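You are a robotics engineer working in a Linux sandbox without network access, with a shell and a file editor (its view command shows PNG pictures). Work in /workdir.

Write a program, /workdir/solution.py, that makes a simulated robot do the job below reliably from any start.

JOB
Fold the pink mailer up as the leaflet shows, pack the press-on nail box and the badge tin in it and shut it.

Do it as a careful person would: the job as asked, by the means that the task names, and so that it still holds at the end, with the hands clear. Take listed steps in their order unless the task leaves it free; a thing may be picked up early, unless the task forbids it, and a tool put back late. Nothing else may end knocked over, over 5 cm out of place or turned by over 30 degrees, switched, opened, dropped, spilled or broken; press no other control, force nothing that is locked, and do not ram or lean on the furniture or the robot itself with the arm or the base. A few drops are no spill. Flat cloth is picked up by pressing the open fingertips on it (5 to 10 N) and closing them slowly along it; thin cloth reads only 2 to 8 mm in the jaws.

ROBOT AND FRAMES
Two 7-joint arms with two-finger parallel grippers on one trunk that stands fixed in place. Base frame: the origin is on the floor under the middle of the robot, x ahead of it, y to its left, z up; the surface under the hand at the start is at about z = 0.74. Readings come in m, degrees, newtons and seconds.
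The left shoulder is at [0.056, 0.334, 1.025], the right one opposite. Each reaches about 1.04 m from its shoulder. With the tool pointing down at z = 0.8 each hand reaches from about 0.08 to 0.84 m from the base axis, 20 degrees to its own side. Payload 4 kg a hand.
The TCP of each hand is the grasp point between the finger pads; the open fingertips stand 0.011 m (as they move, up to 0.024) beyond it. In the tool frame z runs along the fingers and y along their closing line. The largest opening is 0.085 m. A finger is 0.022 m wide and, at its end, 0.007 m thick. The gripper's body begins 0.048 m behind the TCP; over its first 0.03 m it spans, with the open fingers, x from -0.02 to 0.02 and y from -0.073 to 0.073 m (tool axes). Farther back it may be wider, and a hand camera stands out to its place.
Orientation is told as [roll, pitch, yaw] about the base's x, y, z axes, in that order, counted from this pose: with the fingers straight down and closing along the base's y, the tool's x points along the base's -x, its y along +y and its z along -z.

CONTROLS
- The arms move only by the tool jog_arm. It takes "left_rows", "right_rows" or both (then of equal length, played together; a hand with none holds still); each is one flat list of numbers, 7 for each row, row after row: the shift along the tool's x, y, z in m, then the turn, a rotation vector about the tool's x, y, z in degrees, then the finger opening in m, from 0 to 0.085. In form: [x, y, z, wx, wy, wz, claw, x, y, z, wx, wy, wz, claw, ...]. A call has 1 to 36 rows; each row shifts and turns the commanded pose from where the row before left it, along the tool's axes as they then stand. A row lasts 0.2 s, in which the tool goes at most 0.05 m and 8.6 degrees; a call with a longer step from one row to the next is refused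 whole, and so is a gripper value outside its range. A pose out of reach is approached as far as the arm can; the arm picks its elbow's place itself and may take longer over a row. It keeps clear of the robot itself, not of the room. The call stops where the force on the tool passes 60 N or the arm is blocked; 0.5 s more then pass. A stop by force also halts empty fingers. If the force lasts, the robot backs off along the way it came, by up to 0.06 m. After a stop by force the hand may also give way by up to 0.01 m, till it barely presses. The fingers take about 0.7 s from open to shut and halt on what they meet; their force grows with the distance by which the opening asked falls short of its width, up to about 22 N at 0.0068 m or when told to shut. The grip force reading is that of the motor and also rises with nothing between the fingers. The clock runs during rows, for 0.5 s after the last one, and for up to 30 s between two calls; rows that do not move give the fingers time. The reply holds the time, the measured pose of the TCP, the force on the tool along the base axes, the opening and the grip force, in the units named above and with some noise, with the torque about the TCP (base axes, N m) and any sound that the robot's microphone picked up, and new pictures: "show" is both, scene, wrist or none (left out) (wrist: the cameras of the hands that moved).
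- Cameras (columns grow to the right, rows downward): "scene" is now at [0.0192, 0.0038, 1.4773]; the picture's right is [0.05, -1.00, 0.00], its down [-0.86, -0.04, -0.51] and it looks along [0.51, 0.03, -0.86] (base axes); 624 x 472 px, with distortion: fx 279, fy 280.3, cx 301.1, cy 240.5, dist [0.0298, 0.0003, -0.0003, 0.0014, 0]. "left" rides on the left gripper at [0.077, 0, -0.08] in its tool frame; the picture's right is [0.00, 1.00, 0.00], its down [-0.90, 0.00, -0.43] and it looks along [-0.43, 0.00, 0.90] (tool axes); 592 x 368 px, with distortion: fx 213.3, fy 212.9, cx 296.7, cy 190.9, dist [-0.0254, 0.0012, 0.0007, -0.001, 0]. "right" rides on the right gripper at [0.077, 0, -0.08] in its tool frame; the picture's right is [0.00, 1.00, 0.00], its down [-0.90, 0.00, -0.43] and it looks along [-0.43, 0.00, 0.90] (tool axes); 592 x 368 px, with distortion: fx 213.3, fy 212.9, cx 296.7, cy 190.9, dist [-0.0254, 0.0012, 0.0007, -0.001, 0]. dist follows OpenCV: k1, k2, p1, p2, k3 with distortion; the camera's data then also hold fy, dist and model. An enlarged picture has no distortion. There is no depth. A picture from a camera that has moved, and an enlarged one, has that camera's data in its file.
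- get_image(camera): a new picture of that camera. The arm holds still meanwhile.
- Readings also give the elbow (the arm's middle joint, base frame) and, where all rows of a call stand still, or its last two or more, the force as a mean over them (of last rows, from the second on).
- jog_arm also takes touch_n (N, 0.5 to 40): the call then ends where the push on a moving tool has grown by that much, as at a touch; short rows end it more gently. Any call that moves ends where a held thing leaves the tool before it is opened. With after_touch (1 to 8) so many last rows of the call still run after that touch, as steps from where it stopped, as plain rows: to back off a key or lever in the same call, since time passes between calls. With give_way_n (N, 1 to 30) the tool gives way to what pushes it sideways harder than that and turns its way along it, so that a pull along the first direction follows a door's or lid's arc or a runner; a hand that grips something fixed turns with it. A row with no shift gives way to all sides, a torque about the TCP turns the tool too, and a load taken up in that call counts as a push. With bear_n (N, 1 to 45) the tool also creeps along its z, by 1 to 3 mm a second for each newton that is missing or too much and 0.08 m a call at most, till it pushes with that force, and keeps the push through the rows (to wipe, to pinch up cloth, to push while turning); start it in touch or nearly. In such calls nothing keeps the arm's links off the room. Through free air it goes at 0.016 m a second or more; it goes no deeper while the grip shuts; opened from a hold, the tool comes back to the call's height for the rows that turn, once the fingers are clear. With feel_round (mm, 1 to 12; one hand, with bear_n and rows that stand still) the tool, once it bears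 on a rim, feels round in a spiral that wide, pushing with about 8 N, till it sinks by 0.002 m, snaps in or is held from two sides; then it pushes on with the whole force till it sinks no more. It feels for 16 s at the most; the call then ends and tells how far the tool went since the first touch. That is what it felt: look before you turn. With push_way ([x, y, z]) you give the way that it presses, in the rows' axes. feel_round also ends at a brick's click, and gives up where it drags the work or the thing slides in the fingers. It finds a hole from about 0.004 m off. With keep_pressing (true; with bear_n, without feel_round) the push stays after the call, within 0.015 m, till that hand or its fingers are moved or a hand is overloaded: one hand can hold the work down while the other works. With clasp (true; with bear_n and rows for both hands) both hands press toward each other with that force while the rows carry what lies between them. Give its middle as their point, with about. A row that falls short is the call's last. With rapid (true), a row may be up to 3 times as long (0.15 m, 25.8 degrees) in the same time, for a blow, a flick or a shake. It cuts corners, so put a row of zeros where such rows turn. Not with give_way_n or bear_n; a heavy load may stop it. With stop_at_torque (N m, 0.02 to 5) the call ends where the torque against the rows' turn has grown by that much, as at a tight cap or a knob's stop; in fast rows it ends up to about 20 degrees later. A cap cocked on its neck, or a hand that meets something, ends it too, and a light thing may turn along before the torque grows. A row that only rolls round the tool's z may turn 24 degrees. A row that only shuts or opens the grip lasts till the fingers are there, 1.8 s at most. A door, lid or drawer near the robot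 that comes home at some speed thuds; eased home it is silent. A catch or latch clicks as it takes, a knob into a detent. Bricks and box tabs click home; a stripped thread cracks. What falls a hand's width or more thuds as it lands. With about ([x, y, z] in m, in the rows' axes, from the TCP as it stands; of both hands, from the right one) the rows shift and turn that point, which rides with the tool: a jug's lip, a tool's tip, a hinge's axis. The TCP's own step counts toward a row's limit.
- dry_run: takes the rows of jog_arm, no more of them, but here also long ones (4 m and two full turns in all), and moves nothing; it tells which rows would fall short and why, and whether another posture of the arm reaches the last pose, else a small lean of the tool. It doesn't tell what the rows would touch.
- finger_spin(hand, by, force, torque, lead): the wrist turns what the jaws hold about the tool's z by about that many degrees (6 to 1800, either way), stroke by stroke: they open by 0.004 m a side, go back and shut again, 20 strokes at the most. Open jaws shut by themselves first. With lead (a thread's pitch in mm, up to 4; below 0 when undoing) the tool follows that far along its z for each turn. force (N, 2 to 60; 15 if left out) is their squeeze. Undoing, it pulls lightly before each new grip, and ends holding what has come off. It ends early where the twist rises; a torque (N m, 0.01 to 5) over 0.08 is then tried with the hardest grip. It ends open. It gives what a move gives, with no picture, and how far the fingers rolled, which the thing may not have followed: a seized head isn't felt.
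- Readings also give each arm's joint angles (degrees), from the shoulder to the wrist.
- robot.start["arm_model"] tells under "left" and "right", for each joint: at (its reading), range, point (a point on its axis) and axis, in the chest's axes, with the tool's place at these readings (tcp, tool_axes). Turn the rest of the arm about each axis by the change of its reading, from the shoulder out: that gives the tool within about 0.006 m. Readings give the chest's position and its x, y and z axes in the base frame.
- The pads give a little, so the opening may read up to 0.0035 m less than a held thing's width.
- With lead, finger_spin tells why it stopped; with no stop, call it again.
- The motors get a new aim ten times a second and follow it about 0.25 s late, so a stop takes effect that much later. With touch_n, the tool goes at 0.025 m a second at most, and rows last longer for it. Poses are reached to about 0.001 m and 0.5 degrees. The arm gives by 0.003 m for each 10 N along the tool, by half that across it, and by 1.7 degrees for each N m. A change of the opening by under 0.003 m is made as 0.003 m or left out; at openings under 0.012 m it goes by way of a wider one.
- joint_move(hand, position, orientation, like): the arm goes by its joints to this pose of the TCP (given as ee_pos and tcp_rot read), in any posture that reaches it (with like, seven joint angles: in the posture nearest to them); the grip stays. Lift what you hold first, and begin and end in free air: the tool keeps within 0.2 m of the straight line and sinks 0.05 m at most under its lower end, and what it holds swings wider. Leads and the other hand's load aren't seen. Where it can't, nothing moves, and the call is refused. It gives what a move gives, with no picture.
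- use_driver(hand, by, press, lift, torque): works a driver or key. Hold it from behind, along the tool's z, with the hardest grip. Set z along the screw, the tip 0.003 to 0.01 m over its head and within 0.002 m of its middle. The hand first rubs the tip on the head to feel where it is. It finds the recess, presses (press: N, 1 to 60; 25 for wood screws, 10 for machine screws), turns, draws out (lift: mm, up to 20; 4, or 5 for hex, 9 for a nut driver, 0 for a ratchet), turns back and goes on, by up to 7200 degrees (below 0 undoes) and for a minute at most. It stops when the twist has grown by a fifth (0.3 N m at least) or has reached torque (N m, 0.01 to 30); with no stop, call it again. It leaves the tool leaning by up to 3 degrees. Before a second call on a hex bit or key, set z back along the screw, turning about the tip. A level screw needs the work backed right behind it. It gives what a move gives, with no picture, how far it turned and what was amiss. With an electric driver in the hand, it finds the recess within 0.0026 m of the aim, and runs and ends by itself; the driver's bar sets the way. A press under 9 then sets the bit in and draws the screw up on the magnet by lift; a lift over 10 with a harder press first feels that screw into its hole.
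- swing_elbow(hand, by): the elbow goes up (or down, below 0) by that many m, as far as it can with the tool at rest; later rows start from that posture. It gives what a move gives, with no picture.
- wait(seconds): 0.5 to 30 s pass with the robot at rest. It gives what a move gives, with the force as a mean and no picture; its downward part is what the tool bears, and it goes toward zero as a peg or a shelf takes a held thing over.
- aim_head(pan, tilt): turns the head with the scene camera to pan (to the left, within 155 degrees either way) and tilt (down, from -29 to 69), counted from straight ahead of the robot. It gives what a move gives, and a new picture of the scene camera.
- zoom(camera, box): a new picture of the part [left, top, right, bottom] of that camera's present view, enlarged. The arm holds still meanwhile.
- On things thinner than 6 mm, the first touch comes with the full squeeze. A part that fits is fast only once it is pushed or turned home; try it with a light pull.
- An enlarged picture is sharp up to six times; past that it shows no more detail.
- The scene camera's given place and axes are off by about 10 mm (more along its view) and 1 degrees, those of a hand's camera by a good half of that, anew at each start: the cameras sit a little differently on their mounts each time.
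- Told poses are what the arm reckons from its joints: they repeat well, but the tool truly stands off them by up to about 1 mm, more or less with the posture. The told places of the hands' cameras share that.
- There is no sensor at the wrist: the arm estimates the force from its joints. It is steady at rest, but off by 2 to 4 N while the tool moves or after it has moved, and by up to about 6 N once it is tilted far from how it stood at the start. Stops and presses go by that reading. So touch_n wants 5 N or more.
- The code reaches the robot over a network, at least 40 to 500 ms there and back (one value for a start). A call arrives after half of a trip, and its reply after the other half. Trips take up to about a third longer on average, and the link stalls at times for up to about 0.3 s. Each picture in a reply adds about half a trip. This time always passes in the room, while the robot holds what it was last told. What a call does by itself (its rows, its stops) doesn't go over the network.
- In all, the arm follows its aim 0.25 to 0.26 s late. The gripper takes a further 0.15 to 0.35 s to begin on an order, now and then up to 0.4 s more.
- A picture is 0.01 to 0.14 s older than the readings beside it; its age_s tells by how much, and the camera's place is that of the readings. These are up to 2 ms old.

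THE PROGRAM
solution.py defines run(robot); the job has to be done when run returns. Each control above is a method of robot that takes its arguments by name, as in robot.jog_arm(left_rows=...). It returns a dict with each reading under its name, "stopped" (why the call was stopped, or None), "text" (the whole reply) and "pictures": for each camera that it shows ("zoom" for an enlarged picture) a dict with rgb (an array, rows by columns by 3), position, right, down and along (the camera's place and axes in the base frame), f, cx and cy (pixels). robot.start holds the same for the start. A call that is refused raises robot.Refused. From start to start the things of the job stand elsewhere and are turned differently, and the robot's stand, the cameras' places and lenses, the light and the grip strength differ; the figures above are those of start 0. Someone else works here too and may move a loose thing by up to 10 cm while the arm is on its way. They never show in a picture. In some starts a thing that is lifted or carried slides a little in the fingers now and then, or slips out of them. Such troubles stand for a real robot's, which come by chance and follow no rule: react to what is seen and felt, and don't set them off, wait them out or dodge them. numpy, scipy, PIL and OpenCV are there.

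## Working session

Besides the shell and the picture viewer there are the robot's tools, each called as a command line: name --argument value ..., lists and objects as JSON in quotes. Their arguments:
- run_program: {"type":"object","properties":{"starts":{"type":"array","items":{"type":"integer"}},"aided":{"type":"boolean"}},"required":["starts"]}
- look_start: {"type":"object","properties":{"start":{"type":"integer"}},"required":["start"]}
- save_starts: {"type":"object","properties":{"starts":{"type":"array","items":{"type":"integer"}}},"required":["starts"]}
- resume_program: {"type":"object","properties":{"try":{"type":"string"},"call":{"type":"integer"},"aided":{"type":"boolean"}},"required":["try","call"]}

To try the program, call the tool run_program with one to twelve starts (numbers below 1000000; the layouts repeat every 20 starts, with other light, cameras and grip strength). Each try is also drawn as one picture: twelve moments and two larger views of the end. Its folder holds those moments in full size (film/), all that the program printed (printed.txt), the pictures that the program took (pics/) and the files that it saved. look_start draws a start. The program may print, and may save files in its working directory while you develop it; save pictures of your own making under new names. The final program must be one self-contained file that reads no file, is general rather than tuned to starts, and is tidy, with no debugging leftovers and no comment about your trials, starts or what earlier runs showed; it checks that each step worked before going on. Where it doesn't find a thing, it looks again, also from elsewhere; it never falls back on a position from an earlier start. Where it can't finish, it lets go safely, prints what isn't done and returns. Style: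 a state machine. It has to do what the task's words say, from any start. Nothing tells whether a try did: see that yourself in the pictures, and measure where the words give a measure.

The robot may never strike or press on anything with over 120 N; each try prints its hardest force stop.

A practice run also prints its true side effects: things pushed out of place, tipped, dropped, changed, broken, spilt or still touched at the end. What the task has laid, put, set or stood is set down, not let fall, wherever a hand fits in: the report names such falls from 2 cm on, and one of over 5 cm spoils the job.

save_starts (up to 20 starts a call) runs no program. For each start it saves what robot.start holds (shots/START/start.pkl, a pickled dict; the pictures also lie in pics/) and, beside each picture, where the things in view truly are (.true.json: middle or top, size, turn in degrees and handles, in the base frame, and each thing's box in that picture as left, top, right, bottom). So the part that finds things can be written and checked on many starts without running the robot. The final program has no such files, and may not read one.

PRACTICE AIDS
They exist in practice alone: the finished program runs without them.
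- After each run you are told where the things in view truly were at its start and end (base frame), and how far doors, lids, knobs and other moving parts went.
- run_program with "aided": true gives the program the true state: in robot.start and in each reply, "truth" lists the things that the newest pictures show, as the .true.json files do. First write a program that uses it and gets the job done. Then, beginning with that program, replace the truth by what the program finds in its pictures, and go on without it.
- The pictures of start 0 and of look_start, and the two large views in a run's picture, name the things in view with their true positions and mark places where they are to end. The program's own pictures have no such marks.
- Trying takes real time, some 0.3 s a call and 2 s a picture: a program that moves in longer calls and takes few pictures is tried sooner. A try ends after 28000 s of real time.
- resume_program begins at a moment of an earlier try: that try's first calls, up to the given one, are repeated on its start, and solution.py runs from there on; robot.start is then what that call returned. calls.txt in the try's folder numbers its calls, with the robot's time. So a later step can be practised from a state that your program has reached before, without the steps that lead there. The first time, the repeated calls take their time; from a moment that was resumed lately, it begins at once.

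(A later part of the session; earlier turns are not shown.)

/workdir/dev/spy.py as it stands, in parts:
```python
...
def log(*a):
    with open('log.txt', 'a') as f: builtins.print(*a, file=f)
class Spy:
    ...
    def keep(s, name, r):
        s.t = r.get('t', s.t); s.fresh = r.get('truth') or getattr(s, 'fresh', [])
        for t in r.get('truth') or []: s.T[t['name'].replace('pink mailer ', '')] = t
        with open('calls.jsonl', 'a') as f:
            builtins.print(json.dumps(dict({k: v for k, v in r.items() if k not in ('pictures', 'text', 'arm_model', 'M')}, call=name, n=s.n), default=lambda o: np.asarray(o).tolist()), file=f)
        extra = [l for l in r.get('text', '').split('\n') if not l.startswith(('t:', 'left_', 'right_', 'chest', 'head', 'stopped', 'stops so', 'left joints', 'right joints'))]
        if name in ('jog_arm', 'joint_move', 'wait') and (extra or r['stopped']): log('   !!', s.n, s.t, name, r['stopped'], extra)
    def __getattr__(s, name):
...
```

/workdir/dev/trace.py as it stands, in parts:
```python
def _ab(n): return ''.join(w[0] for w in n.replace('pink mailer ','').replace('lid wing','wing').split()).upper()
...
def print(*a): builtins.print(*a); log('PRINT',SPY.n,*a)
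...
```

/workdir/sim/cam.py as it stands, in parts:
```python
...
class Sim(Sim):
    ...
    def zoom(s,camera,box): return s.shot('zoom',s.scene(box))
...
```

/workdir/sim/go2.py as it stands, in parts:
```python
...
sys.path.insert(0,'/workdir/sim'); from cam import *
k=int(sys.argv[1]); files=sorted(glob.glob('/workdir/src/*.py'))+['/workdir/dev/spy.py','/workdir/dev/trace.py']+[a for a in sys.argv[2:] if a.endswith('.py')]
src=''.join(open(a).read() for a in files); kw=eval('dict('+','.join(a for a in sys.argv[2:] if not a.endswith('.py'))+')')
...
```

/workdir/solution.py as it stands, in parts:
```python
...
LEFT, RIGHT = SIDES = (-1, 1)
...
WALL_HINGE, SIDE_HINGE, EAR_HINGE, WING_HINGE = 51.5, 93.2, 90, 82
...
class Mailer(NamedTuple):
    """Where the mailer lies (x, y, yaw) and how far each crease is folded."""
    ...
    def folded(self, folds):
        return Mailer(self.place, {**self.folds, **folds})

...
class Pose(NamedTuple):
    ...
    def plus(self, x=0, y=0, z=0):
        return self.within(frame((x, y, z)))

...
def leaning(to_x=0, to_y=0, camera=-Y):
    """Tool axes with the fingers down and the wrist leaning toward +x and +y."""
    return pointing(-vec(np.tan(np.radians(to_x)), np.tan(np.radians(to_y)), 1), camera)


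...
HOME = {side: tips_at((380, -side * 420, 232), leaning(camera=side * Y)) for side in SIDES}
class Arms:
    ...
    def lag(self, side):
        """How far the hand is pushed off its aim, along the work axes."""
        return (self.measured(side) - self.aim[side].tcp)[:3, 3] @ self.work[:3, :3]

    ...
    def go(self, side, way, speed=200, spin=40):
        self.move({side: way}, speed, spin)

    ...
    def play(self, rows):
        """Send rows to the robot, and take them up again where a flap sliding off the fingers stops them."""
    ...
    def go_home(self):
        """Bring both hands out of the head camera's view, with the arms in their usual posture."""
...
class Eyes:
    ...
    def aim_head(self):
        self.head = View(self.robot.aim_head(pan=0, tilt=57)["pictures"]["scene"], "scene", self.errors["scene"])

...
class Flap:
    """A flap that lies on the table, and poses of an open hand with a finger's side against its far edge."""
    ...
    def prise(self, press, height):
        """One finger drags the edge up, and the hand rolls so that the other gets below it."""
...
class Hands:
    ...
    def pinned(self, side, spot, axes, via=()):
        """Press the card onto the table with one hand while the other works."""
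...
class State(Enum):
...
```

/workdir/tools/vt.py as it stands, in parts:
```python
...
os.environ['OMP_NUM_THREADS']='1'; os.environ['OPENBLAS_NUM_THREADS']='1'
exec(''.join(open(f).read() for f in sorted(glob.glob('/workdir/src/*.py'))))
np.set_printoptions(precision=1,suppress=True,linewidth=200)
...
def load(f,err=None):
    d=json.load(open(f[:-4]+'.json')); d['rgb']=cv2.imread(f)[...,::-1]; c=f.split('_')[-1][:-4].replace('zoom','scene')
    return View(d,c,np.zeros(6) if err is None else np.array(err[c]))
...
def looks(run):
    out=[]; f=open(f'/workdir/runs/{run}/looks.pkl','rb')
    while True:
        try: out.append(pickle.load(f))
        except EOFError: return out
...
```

View /workdir/pics/m.png

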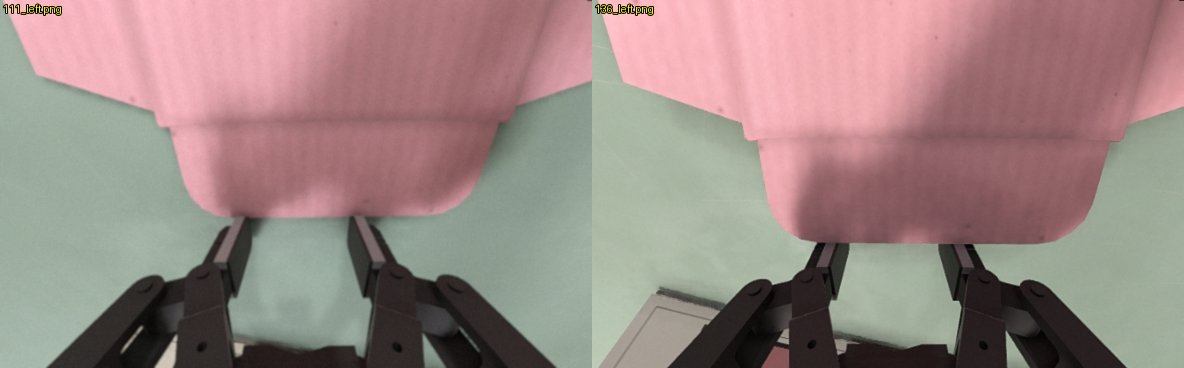

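```bash
cd /workdir; cat > tools/res.py <<'E'
# res.py RUN LOOKCALL NSTEPS_LEFT|- [extra.py ...] -> solution.py that goes on from that look; prints the call to resume from
import sys,pickle,glob,json,numpy as np
run,n=sys.argv[1],int(sys.argv[2]); f=open(f'/workdir/runs/{run}/looks.pkl','rb')
while True:
    L=pickle.load(f)
    if L[0]>=n: break
n,(place,folds),errors,span,left,loose,hand_for,sees=L
if sys.argv[3]!='-': left=int(sys.argv[3])
J=lambda o:repr(json.loads(json.dumps(o,default=lambda a:np.asarray(a).tolist())))
s=''.join(open(a).read() for a in sorted(glob.glob('/workdir/src/*.py'))+['/workdir/dev/spy.py','/workdir/dev/trace.py'])+f'''
LOOSE={list(loose)}; UNTIL=0
def extra(job): pass
def setup(job):
    def survey():
        job.eyes.aim_head(); job.eyes.errors={{k:np.array(v) for k,v in {J(errors)}.items()}}; job.eyes.head_sees={sees}
        job.mailer=Mailer(np.array({J(place)}),{J(folds)}); job.span={J(span)}; job.hand_for={J(hand_for)}
        for st in job.steps[:len(job.steps)-{left}]: job.mailer=job.mailer.folded(st.locks)
        job.steps=job.steps[len(job.steps)-{left}:]; job.loose=dict.fromkeys(LOOSE); job.arms.aim=dict(HOME)
        return extra(job) or State.CHOOSE
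    job.survey=survey; ch=job.choose
    job.choose=lambda:State.DONE if len(job.steps)<=UNTIL else ch()
'''+''.join(open(a).read() for a in sys.argv[4:])
open('/workdir/solution.py','w').write(s)
C=[l.split() for l in open(f'/workdir/runs/{run}/calls.txt')]
print('look',n,'left',left,'resume from',max(int(c[0]) for c in C if c[0].isdigit() and int(c[0])<=n and c[3] in('jog_arm','joint_move')))
E
cat > /tmp/x.py <<'E'
def extra(job):
    H=job.hands; A=job.arms; A.work=job.mailer.frame; job.eyes.watched=None
    def pic(tag):
        SPY.zoom(camera='left',box=[190,170,410,300]); log(tag,'lag',A.lag(LEFT),'F',A.readings['left_contact_force'],{_ab(t['name']):t['now'] for t in SPY.fresh if 'now' in t and _ab(t['name']) in('BW','L','TF')})
    with H.pinned(RIGHT, (118, -12), leaning(60, 0, -X)):
        for depth,press in((0,6.1),(3,6.1),(0,9),(3,9)):
            flap = Flap((15, WALL_HINGE), Y, 209.8, -Y, 56); way=flap.prise(press,20); start=way[0].plus(z=-depth); off=start.plus(y=press+10); log('---',depth,press)
            H.go(LEFT,[off.plus(z=70),off.plus(z=8)]); H.go(LEFT,[off],speed=20); pic('down'); H.go(LEFT,[start],speed=20); pic('in')
            rows=A.rows(LEFT,[way[0]]*(depth>0)+way[1:2],20,15)
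            for part in (rows[:-4],rows[-4:-2],rows[-2:]): A.play({LEFT:part}); pic('up')
            H.go(LEFT,way[2:],speed=20,spin=15); pic('end'); H.go(LEFT,[way[-1].plus(0,25,10)])
    A.go_home(); return State.DONE
E
python tools/res.py 034_start7 76 - /tmp/x.py
```

```text
look 76 left 15 resume from 75
```

```bash
cd /workdir; ls; wc -l src/*.py; cat src/f_job.py
```

```text
bak
dev
pics
runs
shots
sim
solution.py
src
start0
tools
   78 src/a_geom.py
  107 src/b_model.py
  184 src/b_vision.py
   77 src/b_vision2.py
  185 src/c_arms.py
  154 src/d_eyes.py
  341 src/e_moves.py
  220 src/f_job.py
 1346 total
# ---------------------------------------------------------------- the leaflet's steps

class Fold(NamedTuple):
    """A motion, the angles at which it should leave creases, the least that will do, and what it then holds fast."""
    name: str
    motion: Callable
    leaves: dict
    least: dict
    station: str = "middle"
    locks: dict = {}


def leaflet():
    steps = [
        Fold("fold the front wall", Hands.fold_front_wall,
             {"front wall": 85, "left front ear": -14, "right front ear": -14}, {"front wall": 77}, "start"),
        Fold("raise the lid", Hands.raise_lid, {"back wall": 74, "lid": 0}, {"back wall": 66}, "near"),
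        Fold("fold the back wall", Hands.fold_back_wall,
             {"back wall": 85, "left back ear": -8, "right back ear": -8}, {"back wall": 79}, "near"),
    ]
    for side, name in SIDE_NAME.items():
        for end in ENDS:
            ear = f"{name} {END_NAME[end]} ear"
            steps.append(Fold(f"fold the {ear}", partial(Hands.fold_ear, side=side, end=end), {ear: 88}, {ear: 75}))
    steps.append(Fold("square the walls", Hands.square_walls,
                      {"front wall": 86, "back wall": 86}, {"front wall": 82, "back wall": 82}))
    for side, name in SIDE_NAME.items():
        wall = f"{name} outer wall"
        steps.append(Fold(f"raise the {name} wall", partial(Hands.raise_side_wall, side=side), {wall: 49}, {wall: 42}))
    for side, name in SIDE_NAME.items():
        rolled = {f"{name} outer wall": 90, f"{name} wall top": 81, f"{name} inner wall": 98}
        held = dict.fromkeys(("front wall", "back wall", f"{name} front ear", f"{name} back ear"), 89)
        steps.append(Fold(f"roll the {name} wall in", partial(Hands.roll_side_wall, side=side),
                          rolled, {f"{name} outer wall": 84}, locks=rolled | held))
    for side, name in SIDE_NAME.items():
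        wing = f"{name} wing"
        steps.append(Fold(f"fold the {wing}", partial(Hands.fold_wing, side=side), {wing: 98}, {wing: 90}))
    return steps + [
        Fold("fold the tuck flap", Hands.fold_tuck_flap, {"tuck flap": 51}, {"tuck flap": 40}),
        Fold("shut the lid", Hands.shut_lid, {"lid": 90, "tuck flap": 88, "back wall": 92}, {"lid": 85}),
    ]


STEPS_AFTER_PACKING = 2


# ---------------------------------------------------------------- the state machine

class State(Enum):
    SURVEY = auto()
    CHOOSE = auto()
    CLEAR = auto()
    PLACE = auto()
    FOLD = auto()
    CHECK = auto()
    PACK = auto()
    RECOVER = auto()
    DONE = auto()
    GIVE_UP = auto()


TRIES = 5
MOST_STATES = 220
WORK_HALF_WIDTH = 262
DRAG_YIELD = 0.75


class Job:
    """Each state's method does its work, checks the result and gives the next state."""

    def __init__(self, robot):
        self.robot = robot
        self.arms = Arms(robot)
        self.eyes = Eyes(robot, self.arms)
        self.hands = Hands(self.arms, self.eyes)
        self.steps = leaflet()
        self.loose = dict.fromkeys(ITEM_FINDERS)
        self.hand_for = {}
        self.failures = Counter()
        self.mailer = self.span = None

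    def run(self):
        handlers = {State.SURVEY: self.survey, State.CHOOSE: self.choose, State.CLEAR: self.clear,
                    State.PLACE: self.place, State.FOLD: self.fold, State.CHECK: self.check,
                    State.PACK: self.pack, State.RECOVER: self.recover}
        state = State.SURVEY
        for _ in range(MOST_STATES):
            if state not in handlers:
                break
            try:
                state = handlers[state]()
            except (StepFailed, self.robot.Refused) as trouble:
                print(f"{state.name}: {trouble}")
                self.failures[state] += 1
                state = State.RECOVER if self.failures[state] < TRIES else State.GIVE_UP
        if state is State.DONE:
            print("The mailer is folded, packed and shut.")
        else:
            self.give_up()

    def survey(self):
        self.arms.get_ready()
        self.eyes.aim_head()
        blank = self.eyes.calibrate(self.eyes.find_blank())
        self.span = self.eyes.find_span(blank)
        self.mailer = blank
        return State.CHOOSE

    def choose(self):
        if not self.steps:
            return State.DONE
        if self.loose:
            self.loose = self.eyes.find_items(self.loose, self.mailer, self.span)
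            self.hand_for = self.hand_for or dict(zip(sorted(self.loose, key=lambda name: -self.loose[name][1]), SIDES))
        if self.items_in_the_way():
            return State.CLEAR
        if not self.at_station():
            return State.PLACE
        return State.PACK if self.loose and len(self.steps) == STEPS_AFTER_PACKING else State.FOLD

    def clear(self):
        name = self.items_in_the_way()[0]
        distance = WORK_HALF_WIDTH + ITEM_RADIUS[name] + 25
        self.hands.move_aside(self.hand_for[name], name, self.loose[name], self.mailer, distance)
        self.look()
        return State.CHOOSE

    def place(self):
        before, goal = self.mailer, self.station()
        self.eyes.watch(before)
        if before.folds.get("front wall", 0) > 70:
            self.hands.slide_mailer(before, goal)
        else:
            self.hands.drag_blank(*self.next_drag(goal))
        self.look()
        if np.abs(self.mailer.points() - before.points()).max() < 4:
            raise StepFailed("the mailer did not follow the hands")
        return State.CHOOSE

    def fold(self):
        self.eyes.watch(self.mailer)
        self.arms.work = self.mailer.frame
        self.steps[0].motion(self.hands, self.mailer.folds)
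        return State.CHECK

    def check(self):
        """Measure the fold; one that was made again and again may fall a little short."""
        step, repeats = self.steps[0], self.failures[State.CHECK]
        self.look(step.leaves)
        for crease, least in step.least.items():
            if self.mailer.folds[crease] < least - 1.5 * repeats:
                raise StepFailed(f"the {crease} stands at only {self.mailer.folds[crease]:.0f} degrees")
        if step.locks and not self.arms.clicks and repeats < 2:
            raise StepFailed("the tab did not click")
        self.mailer = self.mailer.folded(step.locks)
        self.steps.pop(0)
        self.failures.clear()
        self.arms.clicks = 0
        return State.CHOOSE

    def pack(self):
        name = min(self.loose, key=list(ITEM_FINDERS).index)
        self.eyes.watch(self.mailer)
        self.hands.pack(self.hand_for[name], name, self.loose[name], self.mailer)
        self.look()
        if self.eyes.find_packed(name, self.mailer) is None:
            raise StepFailed(f"the {name} is not in the mailer")
        del self.loose[name]
        self.failures.clear()
        return State.CHOOSE

    def recover(self):
        self.arms.back_out()
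        if self.mailer is None:
            return State.SURVEY
        self.look(self.steps[0].leaves)
        return State.CHOOSE

    def give_up(self):
        with suppress(StepFailed, self.robot.Refused):
            self.arms.back_out()
            self.arms.go_home()
        undone = [step.name for step in self.steps] + [f"pack the {name}" for name in self.loose]
        print("Not done: " + ", ".join(undone) + ".")

    def look(self, hoped=None):
        self.arms.go_home()
        self.mailer = self.eyes.find_mailer(self.mailer, hoped or {})

    def items_in_the_way(self):
        return [name for name, place in self.loose.items()
                if self.mailer.rolled_walls() < 2 and abs(place[1]) < WORK_HALF_WIDTH + ITEM_RADIUS[name]]

    def station(self):
        """Where the next step wants the mailer: near enough to reach behind it, and on the table."""
        edge, far = self.span
        near = max(edge + 35, min(370, far - 335))
        return {"start": vec(edge + 150, 0, -90),
                "near": vec(near, 15, np.interp(near, [340, 410], [-84, -66])),
                "middle": vec(max(445, edge + 120), 0, -90)}[self.steps[0].station]

    def at_station(self):
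        slack = {"start": (15, 40, 8), "near": (12, 20, 6), "middle": (30, 25, 9)}[self.steps[0].station]
        return np.all(np.abs(wrap(self.station() - self.mailer.place)) < slack)

    def next_drag(self, goal):
        """The blank's middle, and the hands' next shift and swing; big turns are made well clear of the leaflet."""
        middle = apply(self.mailer.frame, BLANK_MIDDLE)
        swing = wrap(goal[2] - self.mailer.place[2])
        to_turning_spot = vec(self.span[0] + 145, 0, 0) - middle
        if abs(swing) < 20:
            shift = apply(on_table(*goal), BLANK_MIDDLE) - middle
        else:
            shift, swing = to_turning_spot, swing * (np.linalg.norm(to_turning_spot) < 35)
        shift = unit(shift) * min(np.linalg.norm(shift), 130)
        return middle, shift / DRAG_YIELD, np.clip(swing / DRAG_YIELD, -70, 70)


def run(robot):
    Job(robot).run()
```

resume_program --try "034_start7" --call 75 --aided true

```text
start 7: the program ran to its end; ended at 209 s after 62 calls; force stops 0; side effects: none; picture: runs/035_start7/film.png
truly, at the start (base frame, m): pink mailer middle [0.473, 0.16, 0.741], turned -94.0 degrees; press-on nail box middle [0.531, 0.457, 0.749], turned -81.0 degrees; pink mailer inside top [0.477, 0.159, 0.743], turned -94.0 degrees; badge tin middle [0.572, -0.171, 0.749], turned -69.0 degrees; pink mailer right inner wall middle [0.46, -0.026, 0.741], turned to -0.0 degrees (shut 90.0, open 0.0); pink mailer right front ear middle [0.386, 0.054, 0.741], turned to -0.0 degrees (shut 90.0, open 0.0); pink mailer left inner wall middle [0.487, 0.346, 0.741], turned to -0.0 degrees (shut 90.0, open 0.0); pink mailer right wall top middle [0.462, 0.005, 0.741], turned to -0.0 degrees (shut 90.0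, open 0.0); pink mailer left front ear middle [0.403, 0.278, 0.741], turned to -0.0 degrees (shut 90.0, open 0.0); pink mailer left wall top middle [0.485, 0.314, 0.741], turned to -0.0 degrees (shut 90.0, open 0.0); pink mailer left outer wall middle [0.483, 0.282, 0.741], turned to -0.0 degrees (shut 90.0, open 0.0); pink mailer right outer wall middle [0.464, 0.038, 0.741], turned to -0.0 degrees (shut 90.0, open 0.0); pink mailer left back ear middle [0.561, 0.266, 0.741], turned to 0.0 degrees (shut 90.0, open 0.0); pink mailer right back ear middle [0.544, 0.042, 0.741], turned to 0.0 degrees (shut 90.0, open 0.0); pink mailer front wall middle [0.393, 0.166, 0.741], turned to 0.0 degrees (shut 90.0, open 0.0); pink mailer back wall middle [0.554, 0.154, 0.741], turned to -0.0 degrees (shut 90.0, open 0.0)
truly, at the end (base frame, m): pink mailer middle [0.368, 0.016, 0.742], turned -75.0 degrees; press-on nail box middle [0.531, 0.457, 0.749], turned -81.0 degrees; pink mailer inside top [0.372, 0.017, 0.743], turned -75.0 degrees; badge tin middle [0.572, -0.317, 0.749], turned -73.0 degrees; pink mailer left inner wall middle [0.318, 0.195, 0.742], turned to 0.0 degrees (shut 90.0, open 0.0); pink mailer right inner wall middle [0.417, -0.164, 0.742], turned to 0.0 degrees (shut 90.0, open 0.0); pink mailer left wall top middle [0.327, 0.165, 0.742], turned to 0.0 degrees (shut 90.0, open 0.0); pink mailer left back ear middle [0.414, 0.145, 0.742], turned to 0.0 degrees (shut 90.0, open 0.0); pink mailer left lid wing middle [0.494, 0.158, 0.742], turned to 0.0 degrees (shut 90.0, open 0.0); pink mailer right wall top middle [0.409, -0.134, 0.742], turned to 0.4 degrees (shut 90.0, open 0.0); pink mailer left outer wall middle [0.335, 0.134, 0.742], turned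 to 0.0 degrees (shut 90.0, open 0.0); pink mailer right front ear middle [0.34, -0.108, 0.769], turned to -13.4 degrees (shut 90.0, open 0.0); pink mailer left front ear middle [0.281, 0.108, 0.768], turned to -13.4 degrees (shut 90.0, open 0.0); pink mailer right outer wall middle [0.4, -0.102, 0.742], turned to -0.0 degrees (shut 90.0, open 0.0); pink mailer right back ear middle [0.474, -0.072, 0.742], turned to 0.4 degrees (shut 90.0, open 0.0)
truly, parts that move: pink mailer right inner wall turns from 90 (shut) to 0 (open) degrees: -0 at the start, -0 to -0 on the way, 0 at the end; pink mailer right front ear turns from 90 (shut) to 0 (open) degrees: -0 at the start, -28.8 to 0.1 on the way, -13.4 at the end; pink mailer left inner wall turns from 90 (shut) to 0 (open) degrees: -0 at the start, -0 to -0 on the way, 0 at the end; pink mailer right wall top turns from 90 (shut) to 0 (open) degrees: -0 at the start, -0 to 0.4 on the way, 0.4 at the end; pink mailer left front ear turns from 90 (shut) to 0 (open) degrees: -0 at the start, -28.8 to 0.1 on the way, -13.4 at the end; pink mailer left wall top turns from 90 (shut) to 0 (open) degrees: -0 at the start, -0 to -0 on the way, 0 at the end; pink mailer left outer wall turns from 90 (shut) to 0 (open) degrees: -0 at the start, -0 to 0.3 on the way, 0 at the end; pink mailer right outer wall turns from 90 (shut) to 0 (open) degrees: -0 at the start, -0 to 0.4 on the way, -0 at the end
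The mailer is folded, packed and shut.
```

```bash
cd /workdir; cat runs/035_start7/log.txt | cut -c1-220; ls runs/035_start7/pics | head -50; tail -60 solution.py
```

```text
--- 0 6.1
down lag [0.5 2.8 0.9] F [0.8, -0.8, 3.7] {'TF': 0.0, 'L': 0.0, 'BW': 0.0}
in lag [0.5 4.9 1.1] F [7.6, 1.8, 0.7] {'TF': 0.0, 'L': 0.0, 'BW': 0.0}
up lag [-1.   4.6  0.6] F [4.2, 3.7, -1.4] {'TF': 0.0, 'L': 1.0, 'BW': 1.0}
up lag [-0.8  4.6  0.2] F [3.7, 3.3, -2.6] {'TF': 0.0, 'L': 1.9, 'BW': 2.1}
up lag [-0.6  4.   0.4] F [4.8, 2.1, -2.7] {'TF': 0.2, 'L': 3.0, 'BW': 3.1}
end lag [-0.7  3.8  0.4] F [4.7, -0.1, -0.3] {'TF': 0.2, 'L': 3.1, 'BW': 3.3}
--- 3 6.1
down lag [0. 3. 4.] F [0.3, 1.8, 5.3] {'TF': 0.2, 'L': -0.0, 'BW': 0.0}
in lag [-0.1  5.2  4. ] F [6.2, 1.3, 5.1] {'TF': 0.2, 'L': -0.0, 'BW': 0.0}
up lag [-0.8  3.7  0.3] F [3.9, 0.6, -1.0] {'TF': 0.2, 'L': 0.5, 'BW': 0.4}
up lag [-0.5  2.8  0.4] F [0.6, 0.9, -0.5] {'TF': 0.2, 'L': 0.5, 'BW': 0.1}
up lag [-0.3  3.5  0.8] F [1.0, 1.6, -2.3] {'TF': 0.2, 'L': 0.5, 'BW': 0.1}
end lag [-1.4  4.9  1.3] F [4.8, 1.8, 0.1] {'TF': 0.2, 'L': 0.4, 'BW': 0.4}
--- 0 9
down lag [-0.2  3.5  1.4] F [1.5, 0.0, 1.1] {'TF': 0.2, 'L': 0.4, 'BW': 0.1}
in lag [-0.6  6.   1.4] F [8.3, 1.6, 1.5] {'TF': 0.2, 'L': 0.4, 'BW': 0.1}
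up lag [-2.   5.7  0.7] F [6.5, 1.6, -0.5] {'TF': 0.2, 'L': 1.3, 'BW': 1.3}
up lag [-2.   5.4  0.5] F [4.8, 1.7, 0.1] {'TF': 0.2, 'L': 2.3, 'BW': 2.2}
up lag [-1.7  4.9 -0. ] F [3.1, 2.4, -1.6] {'TF': 0.2, 'L': 3.1, 'BW': 3.5}
end lag [-1.2  5.5  0.8] F [5.9, -0.1, -0.6] {'TF': 0.3, 'L': 3.6, 'BW': 3.7}
--- 3 9
down lag [-0.4  4.2  4.1] F [0.2, 1.0, 5.9] {'TF': 0.3, 'L': -0.1, 'BW': 0.0}
in lag [-0.2  6.3  4. ] F [5.6, 0.5, 5.8] {'TF': 0.3, 'L': -0.1, 'BW': 0.0}
up lag [-0.8  4.2  0.7] F [4.3, 1.0, -0.9] {'TF': 0.3, 'L': 0.7, 'BW': 0.7}
up lag [0.1 3.5 1.2] F [1.5, -0.6, -1.7] {'TF': 0.3, 'L': 0.7, 'BW': 0.2}
up lag [-0.1  3.3  1.4] F [2.7, 2.0, 0.1] {'TF': 0.3, 'L': 0.7, 'BW': 0.1}
end lag [-1.3  6.   1.3] F [5.3, 2.2, -0.2] {'TF': 0.3, 'L': 0.6, 'BW': 0.5}
PRINT 62 The mailer is folded, packed and shut.
097_scene.json
097_scene.png
104_zoom.json
104_zoom.png
106_zoom.json
106_zoom.png
108_zoom.json
108_zoom.png
111_zoom.json
111_zoom.png
113_zoom.json
113_zoom.png
115_zoom.json
115_zoom.png
119_zoom.json
119_zoom.png
122_zoom.json
122_zoom.png
124_zoom.json
124_zoom.png
126_zoom.json
126_zoom.png
128_zoom.json
128_zoom.png
130_zoom.json
130_zoom.png
135_zoom.json
135_zoom.png
137_zoom.json
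137_zoom.png
139_zoom.json
139_zoom.png
141_zoom.json
141_zoom.png
143_zoom.json
143_zoom.png
145_zoom.json
145_zoom.png
150_zoom.json
150_zoom.png
152_zoom.json
152_zoom.png
154_zoom.json
154_zoom.png
156_zoom.json
156_zoom.png
158_zoom.json
158_zoom.png
160_zoom.json
160_zoom.png
            s.n += 1
            try: r = getattr(s.r, name)(**kw)
            except s.Refused as e: log('   REFUSED', name, e); raise
            s.keep(name, r); return r
        return call
def _ab(n): return ''.join(w[0] for w in n.replace('pink mailer ','').replace('lid wing','wing').split()).upper()
_PIV={'front wall':(0,-51.5),'back wall':(0,51.5),'left outer wall':(-93.2,0),'right outer wall':(93.2,0)}
def _trace(cls,name,after):
    f=getattr(cls,name)
    def g(self,*a,**k):
        r=f(self,*a,**k); after(self,r,*a); return r
    setattr(cls,name,g)
def _look(job,r,hoped=None):
    m=job.mailer; T=SPY.fresh; tr={_ab(t['name']):t['now'] for t in T if 'now' in t}; e=''
    P=[(_PIV[t['name'][12:]],t['pivot']) for t in T if t['name'][12:] in _PIV]+[((0,0),t['centre']) for t in T if t['name']=='pink mailer']
    if P: e=m.place-least_squares(lambda p:np.r_[np.ravel([(apply(on_table(*p),(*a,0))-from_base(b))[:2] for a,b in P]),1e-3*(p-m.place)],m.place).x
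    show=dict.fromkeys(['front wall','back wall','lid',*(hoped or [])])
    log('  look',SPY.n,SPY.t,m.place,'err',e,' '.join(f"{_ab(n)}={m.folds[n]:.0f}"+(f"/{tr[_ab(n)]:.0f}" if _ab(n) in tr else '') for n in show if n in m.folds),'ag %.2f %.2f'%(agreement(_V[0],m),agreement(_V[0],m,hoped or PANELS)),*_N); _N.clear()
    with open('looks.pkl','ab') as f: pickle.dump((SPY.n,tuple(m),dict(job.eyes.errors),job.span,len(job.steps),job.loose,job.hand_for,job.eyes.head_sees),f)
    if type(SPY.r).__name__=='Sim': SPY.r.snap(str(SPY.n)); log('     hits',SPY.r.say())
import pickle
_V=[None]; _N=[]; _tm=track_mailer
def track_mailer(views,*a): _V[0]=views; r=_tm(views,*a); r or log('   track failed',SPY.n); return r
_trace(Job,'look',_look)
_trace(Job,'survey',lambda j,r:log('survey',SPY.t,j.mailer.place,np.array(j.span),j.eyes.head_sees))
_trace(Job,'choose',lambda j,r:log(SPY.n,r.name,j.steps[0].name if r is State.FOLD else list(j.loose.values()) if r.name in('CLEAR','PACK') else ''))
_trace(Eyes,'find_packed',lambda j,r,n,m:log('  packed',n,r,[apply(np.linalg.inv(m.frame),from_base(t['centre'])) for t in SPY.fresh if n in t['name']]))
_trace(Eyes,'sees_card_at',lambda j,r,*a:_N.append('up%s'%r))
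_trace(Arms,'lag',lambda j,r,s:_N.append('lag%s'%r))
_trace(Arms,'opening',lambda j,r,s:_N.append('o%.1f'%r))
def print(*a): builtins.print(*a); log('PRINT',SPY.n,*a)
def run(robot):
    global SPY
    SPY=Spy(robot); job=Job(SPY)
    if 'setup' in globals(): setup(job)
    job.run()

LOOSE=['nail box', 'badge tin']; UNTIL=0
def extra(job): pass
def setup(job):
    def survey():
        job.eyes.aim_head(); job.eyes.errors={k:np.array(v) for k,v in {'scene': [-1.5190322411844543, 1.344983480053029, 15.845660877010445, 0.5361672775322122, -0.1732270920334253, 0.8220092862493396], 'left': [2.1587151518222356, 2.210118710034962, -0.11209387994810192, -0.5097494678144197, -1.1586986277563553, 0.30599967780988035], 'right': [-3.8979994479790014, 0.5132224299167055, -7.503407131796287, 0.3453816134259166, 0.0405348779255142, 0.2629917591940285]}.items()}; job.eyes.head_sees=True
        job.mailer=Mailer(np.array([372.8877884134387, 15.674349074880164, -76.27610779542024]),{'front wall': 85.15553010566634, 'left front ear': -14.163721737986743, 'right front ear': -13.785075769878263}); job.span=[319.0, 763.0]; job.hand_for={'nail box': -1, 'badge tin': 1}
        for st in job.steps[:len(job.steps)-15]: job.mailer=job.mailer.folded(st.locks)
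        job.steps=job.steps[len(job.steps)-15:]; job.loose=dict.fromkeys(LOOSE); job.arms.aim=dict(HOME)
        return extra(job) or State.CHOOSE
    job.survey=survey; ch=job.choose
    job.choose=lambda:State.DONE if len(job.steps)<=UNTIL else ch()
def extra(job):
    H=job.hands; A=job.arms; A.work=job.mailer.frame; job.eyes.watched=None
    def pic(tag):
        SPY.zoom(camera='left',box=[190,170,410,300]); log(tag,'lag',A.lag(LEFT),'F',A.readings['left_contact_force'],{_ab(t['name']):t['now'] for t in SPY.fresh if 'now' in t and _ab(t['name']) in('BW','L','TF')})
    with H.pinned(RIGHT, (118, -12), leaning(60, 0, -X)):
        for depth,press in((0,6.1),(3,6.1),(0,9),(3,9)):
            flap = Flap((15, WALL_HINGE), Y, 209.8, -Y, 56); way=flap.prise(press,20); start=way[0].plus(z=-depth); off=start.plus(y=press+10); log('---',depth,press)
            H.go(LEFT,[off.plus(z=70),off.plus(z=8)]); H.go(LEFT,[off],speed=20); pic('down'); H.go(LEFT,[start],speed=20); pic('in')
            rows=A.rows(LEFT,[way[0]]*(depth>0)+way[1:2],20,15)
            for part in (rows[:-4],rows[-4:-2],rows[-2:]): A.play({LEFT:part}); pic('up')
            H.go(LEFT,way[2:],speed=20,spin=15); pic('end'); H.go(LEFT,[way[-1].plus(0,25,10)])
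    A.go_home(); return State.DONE
```

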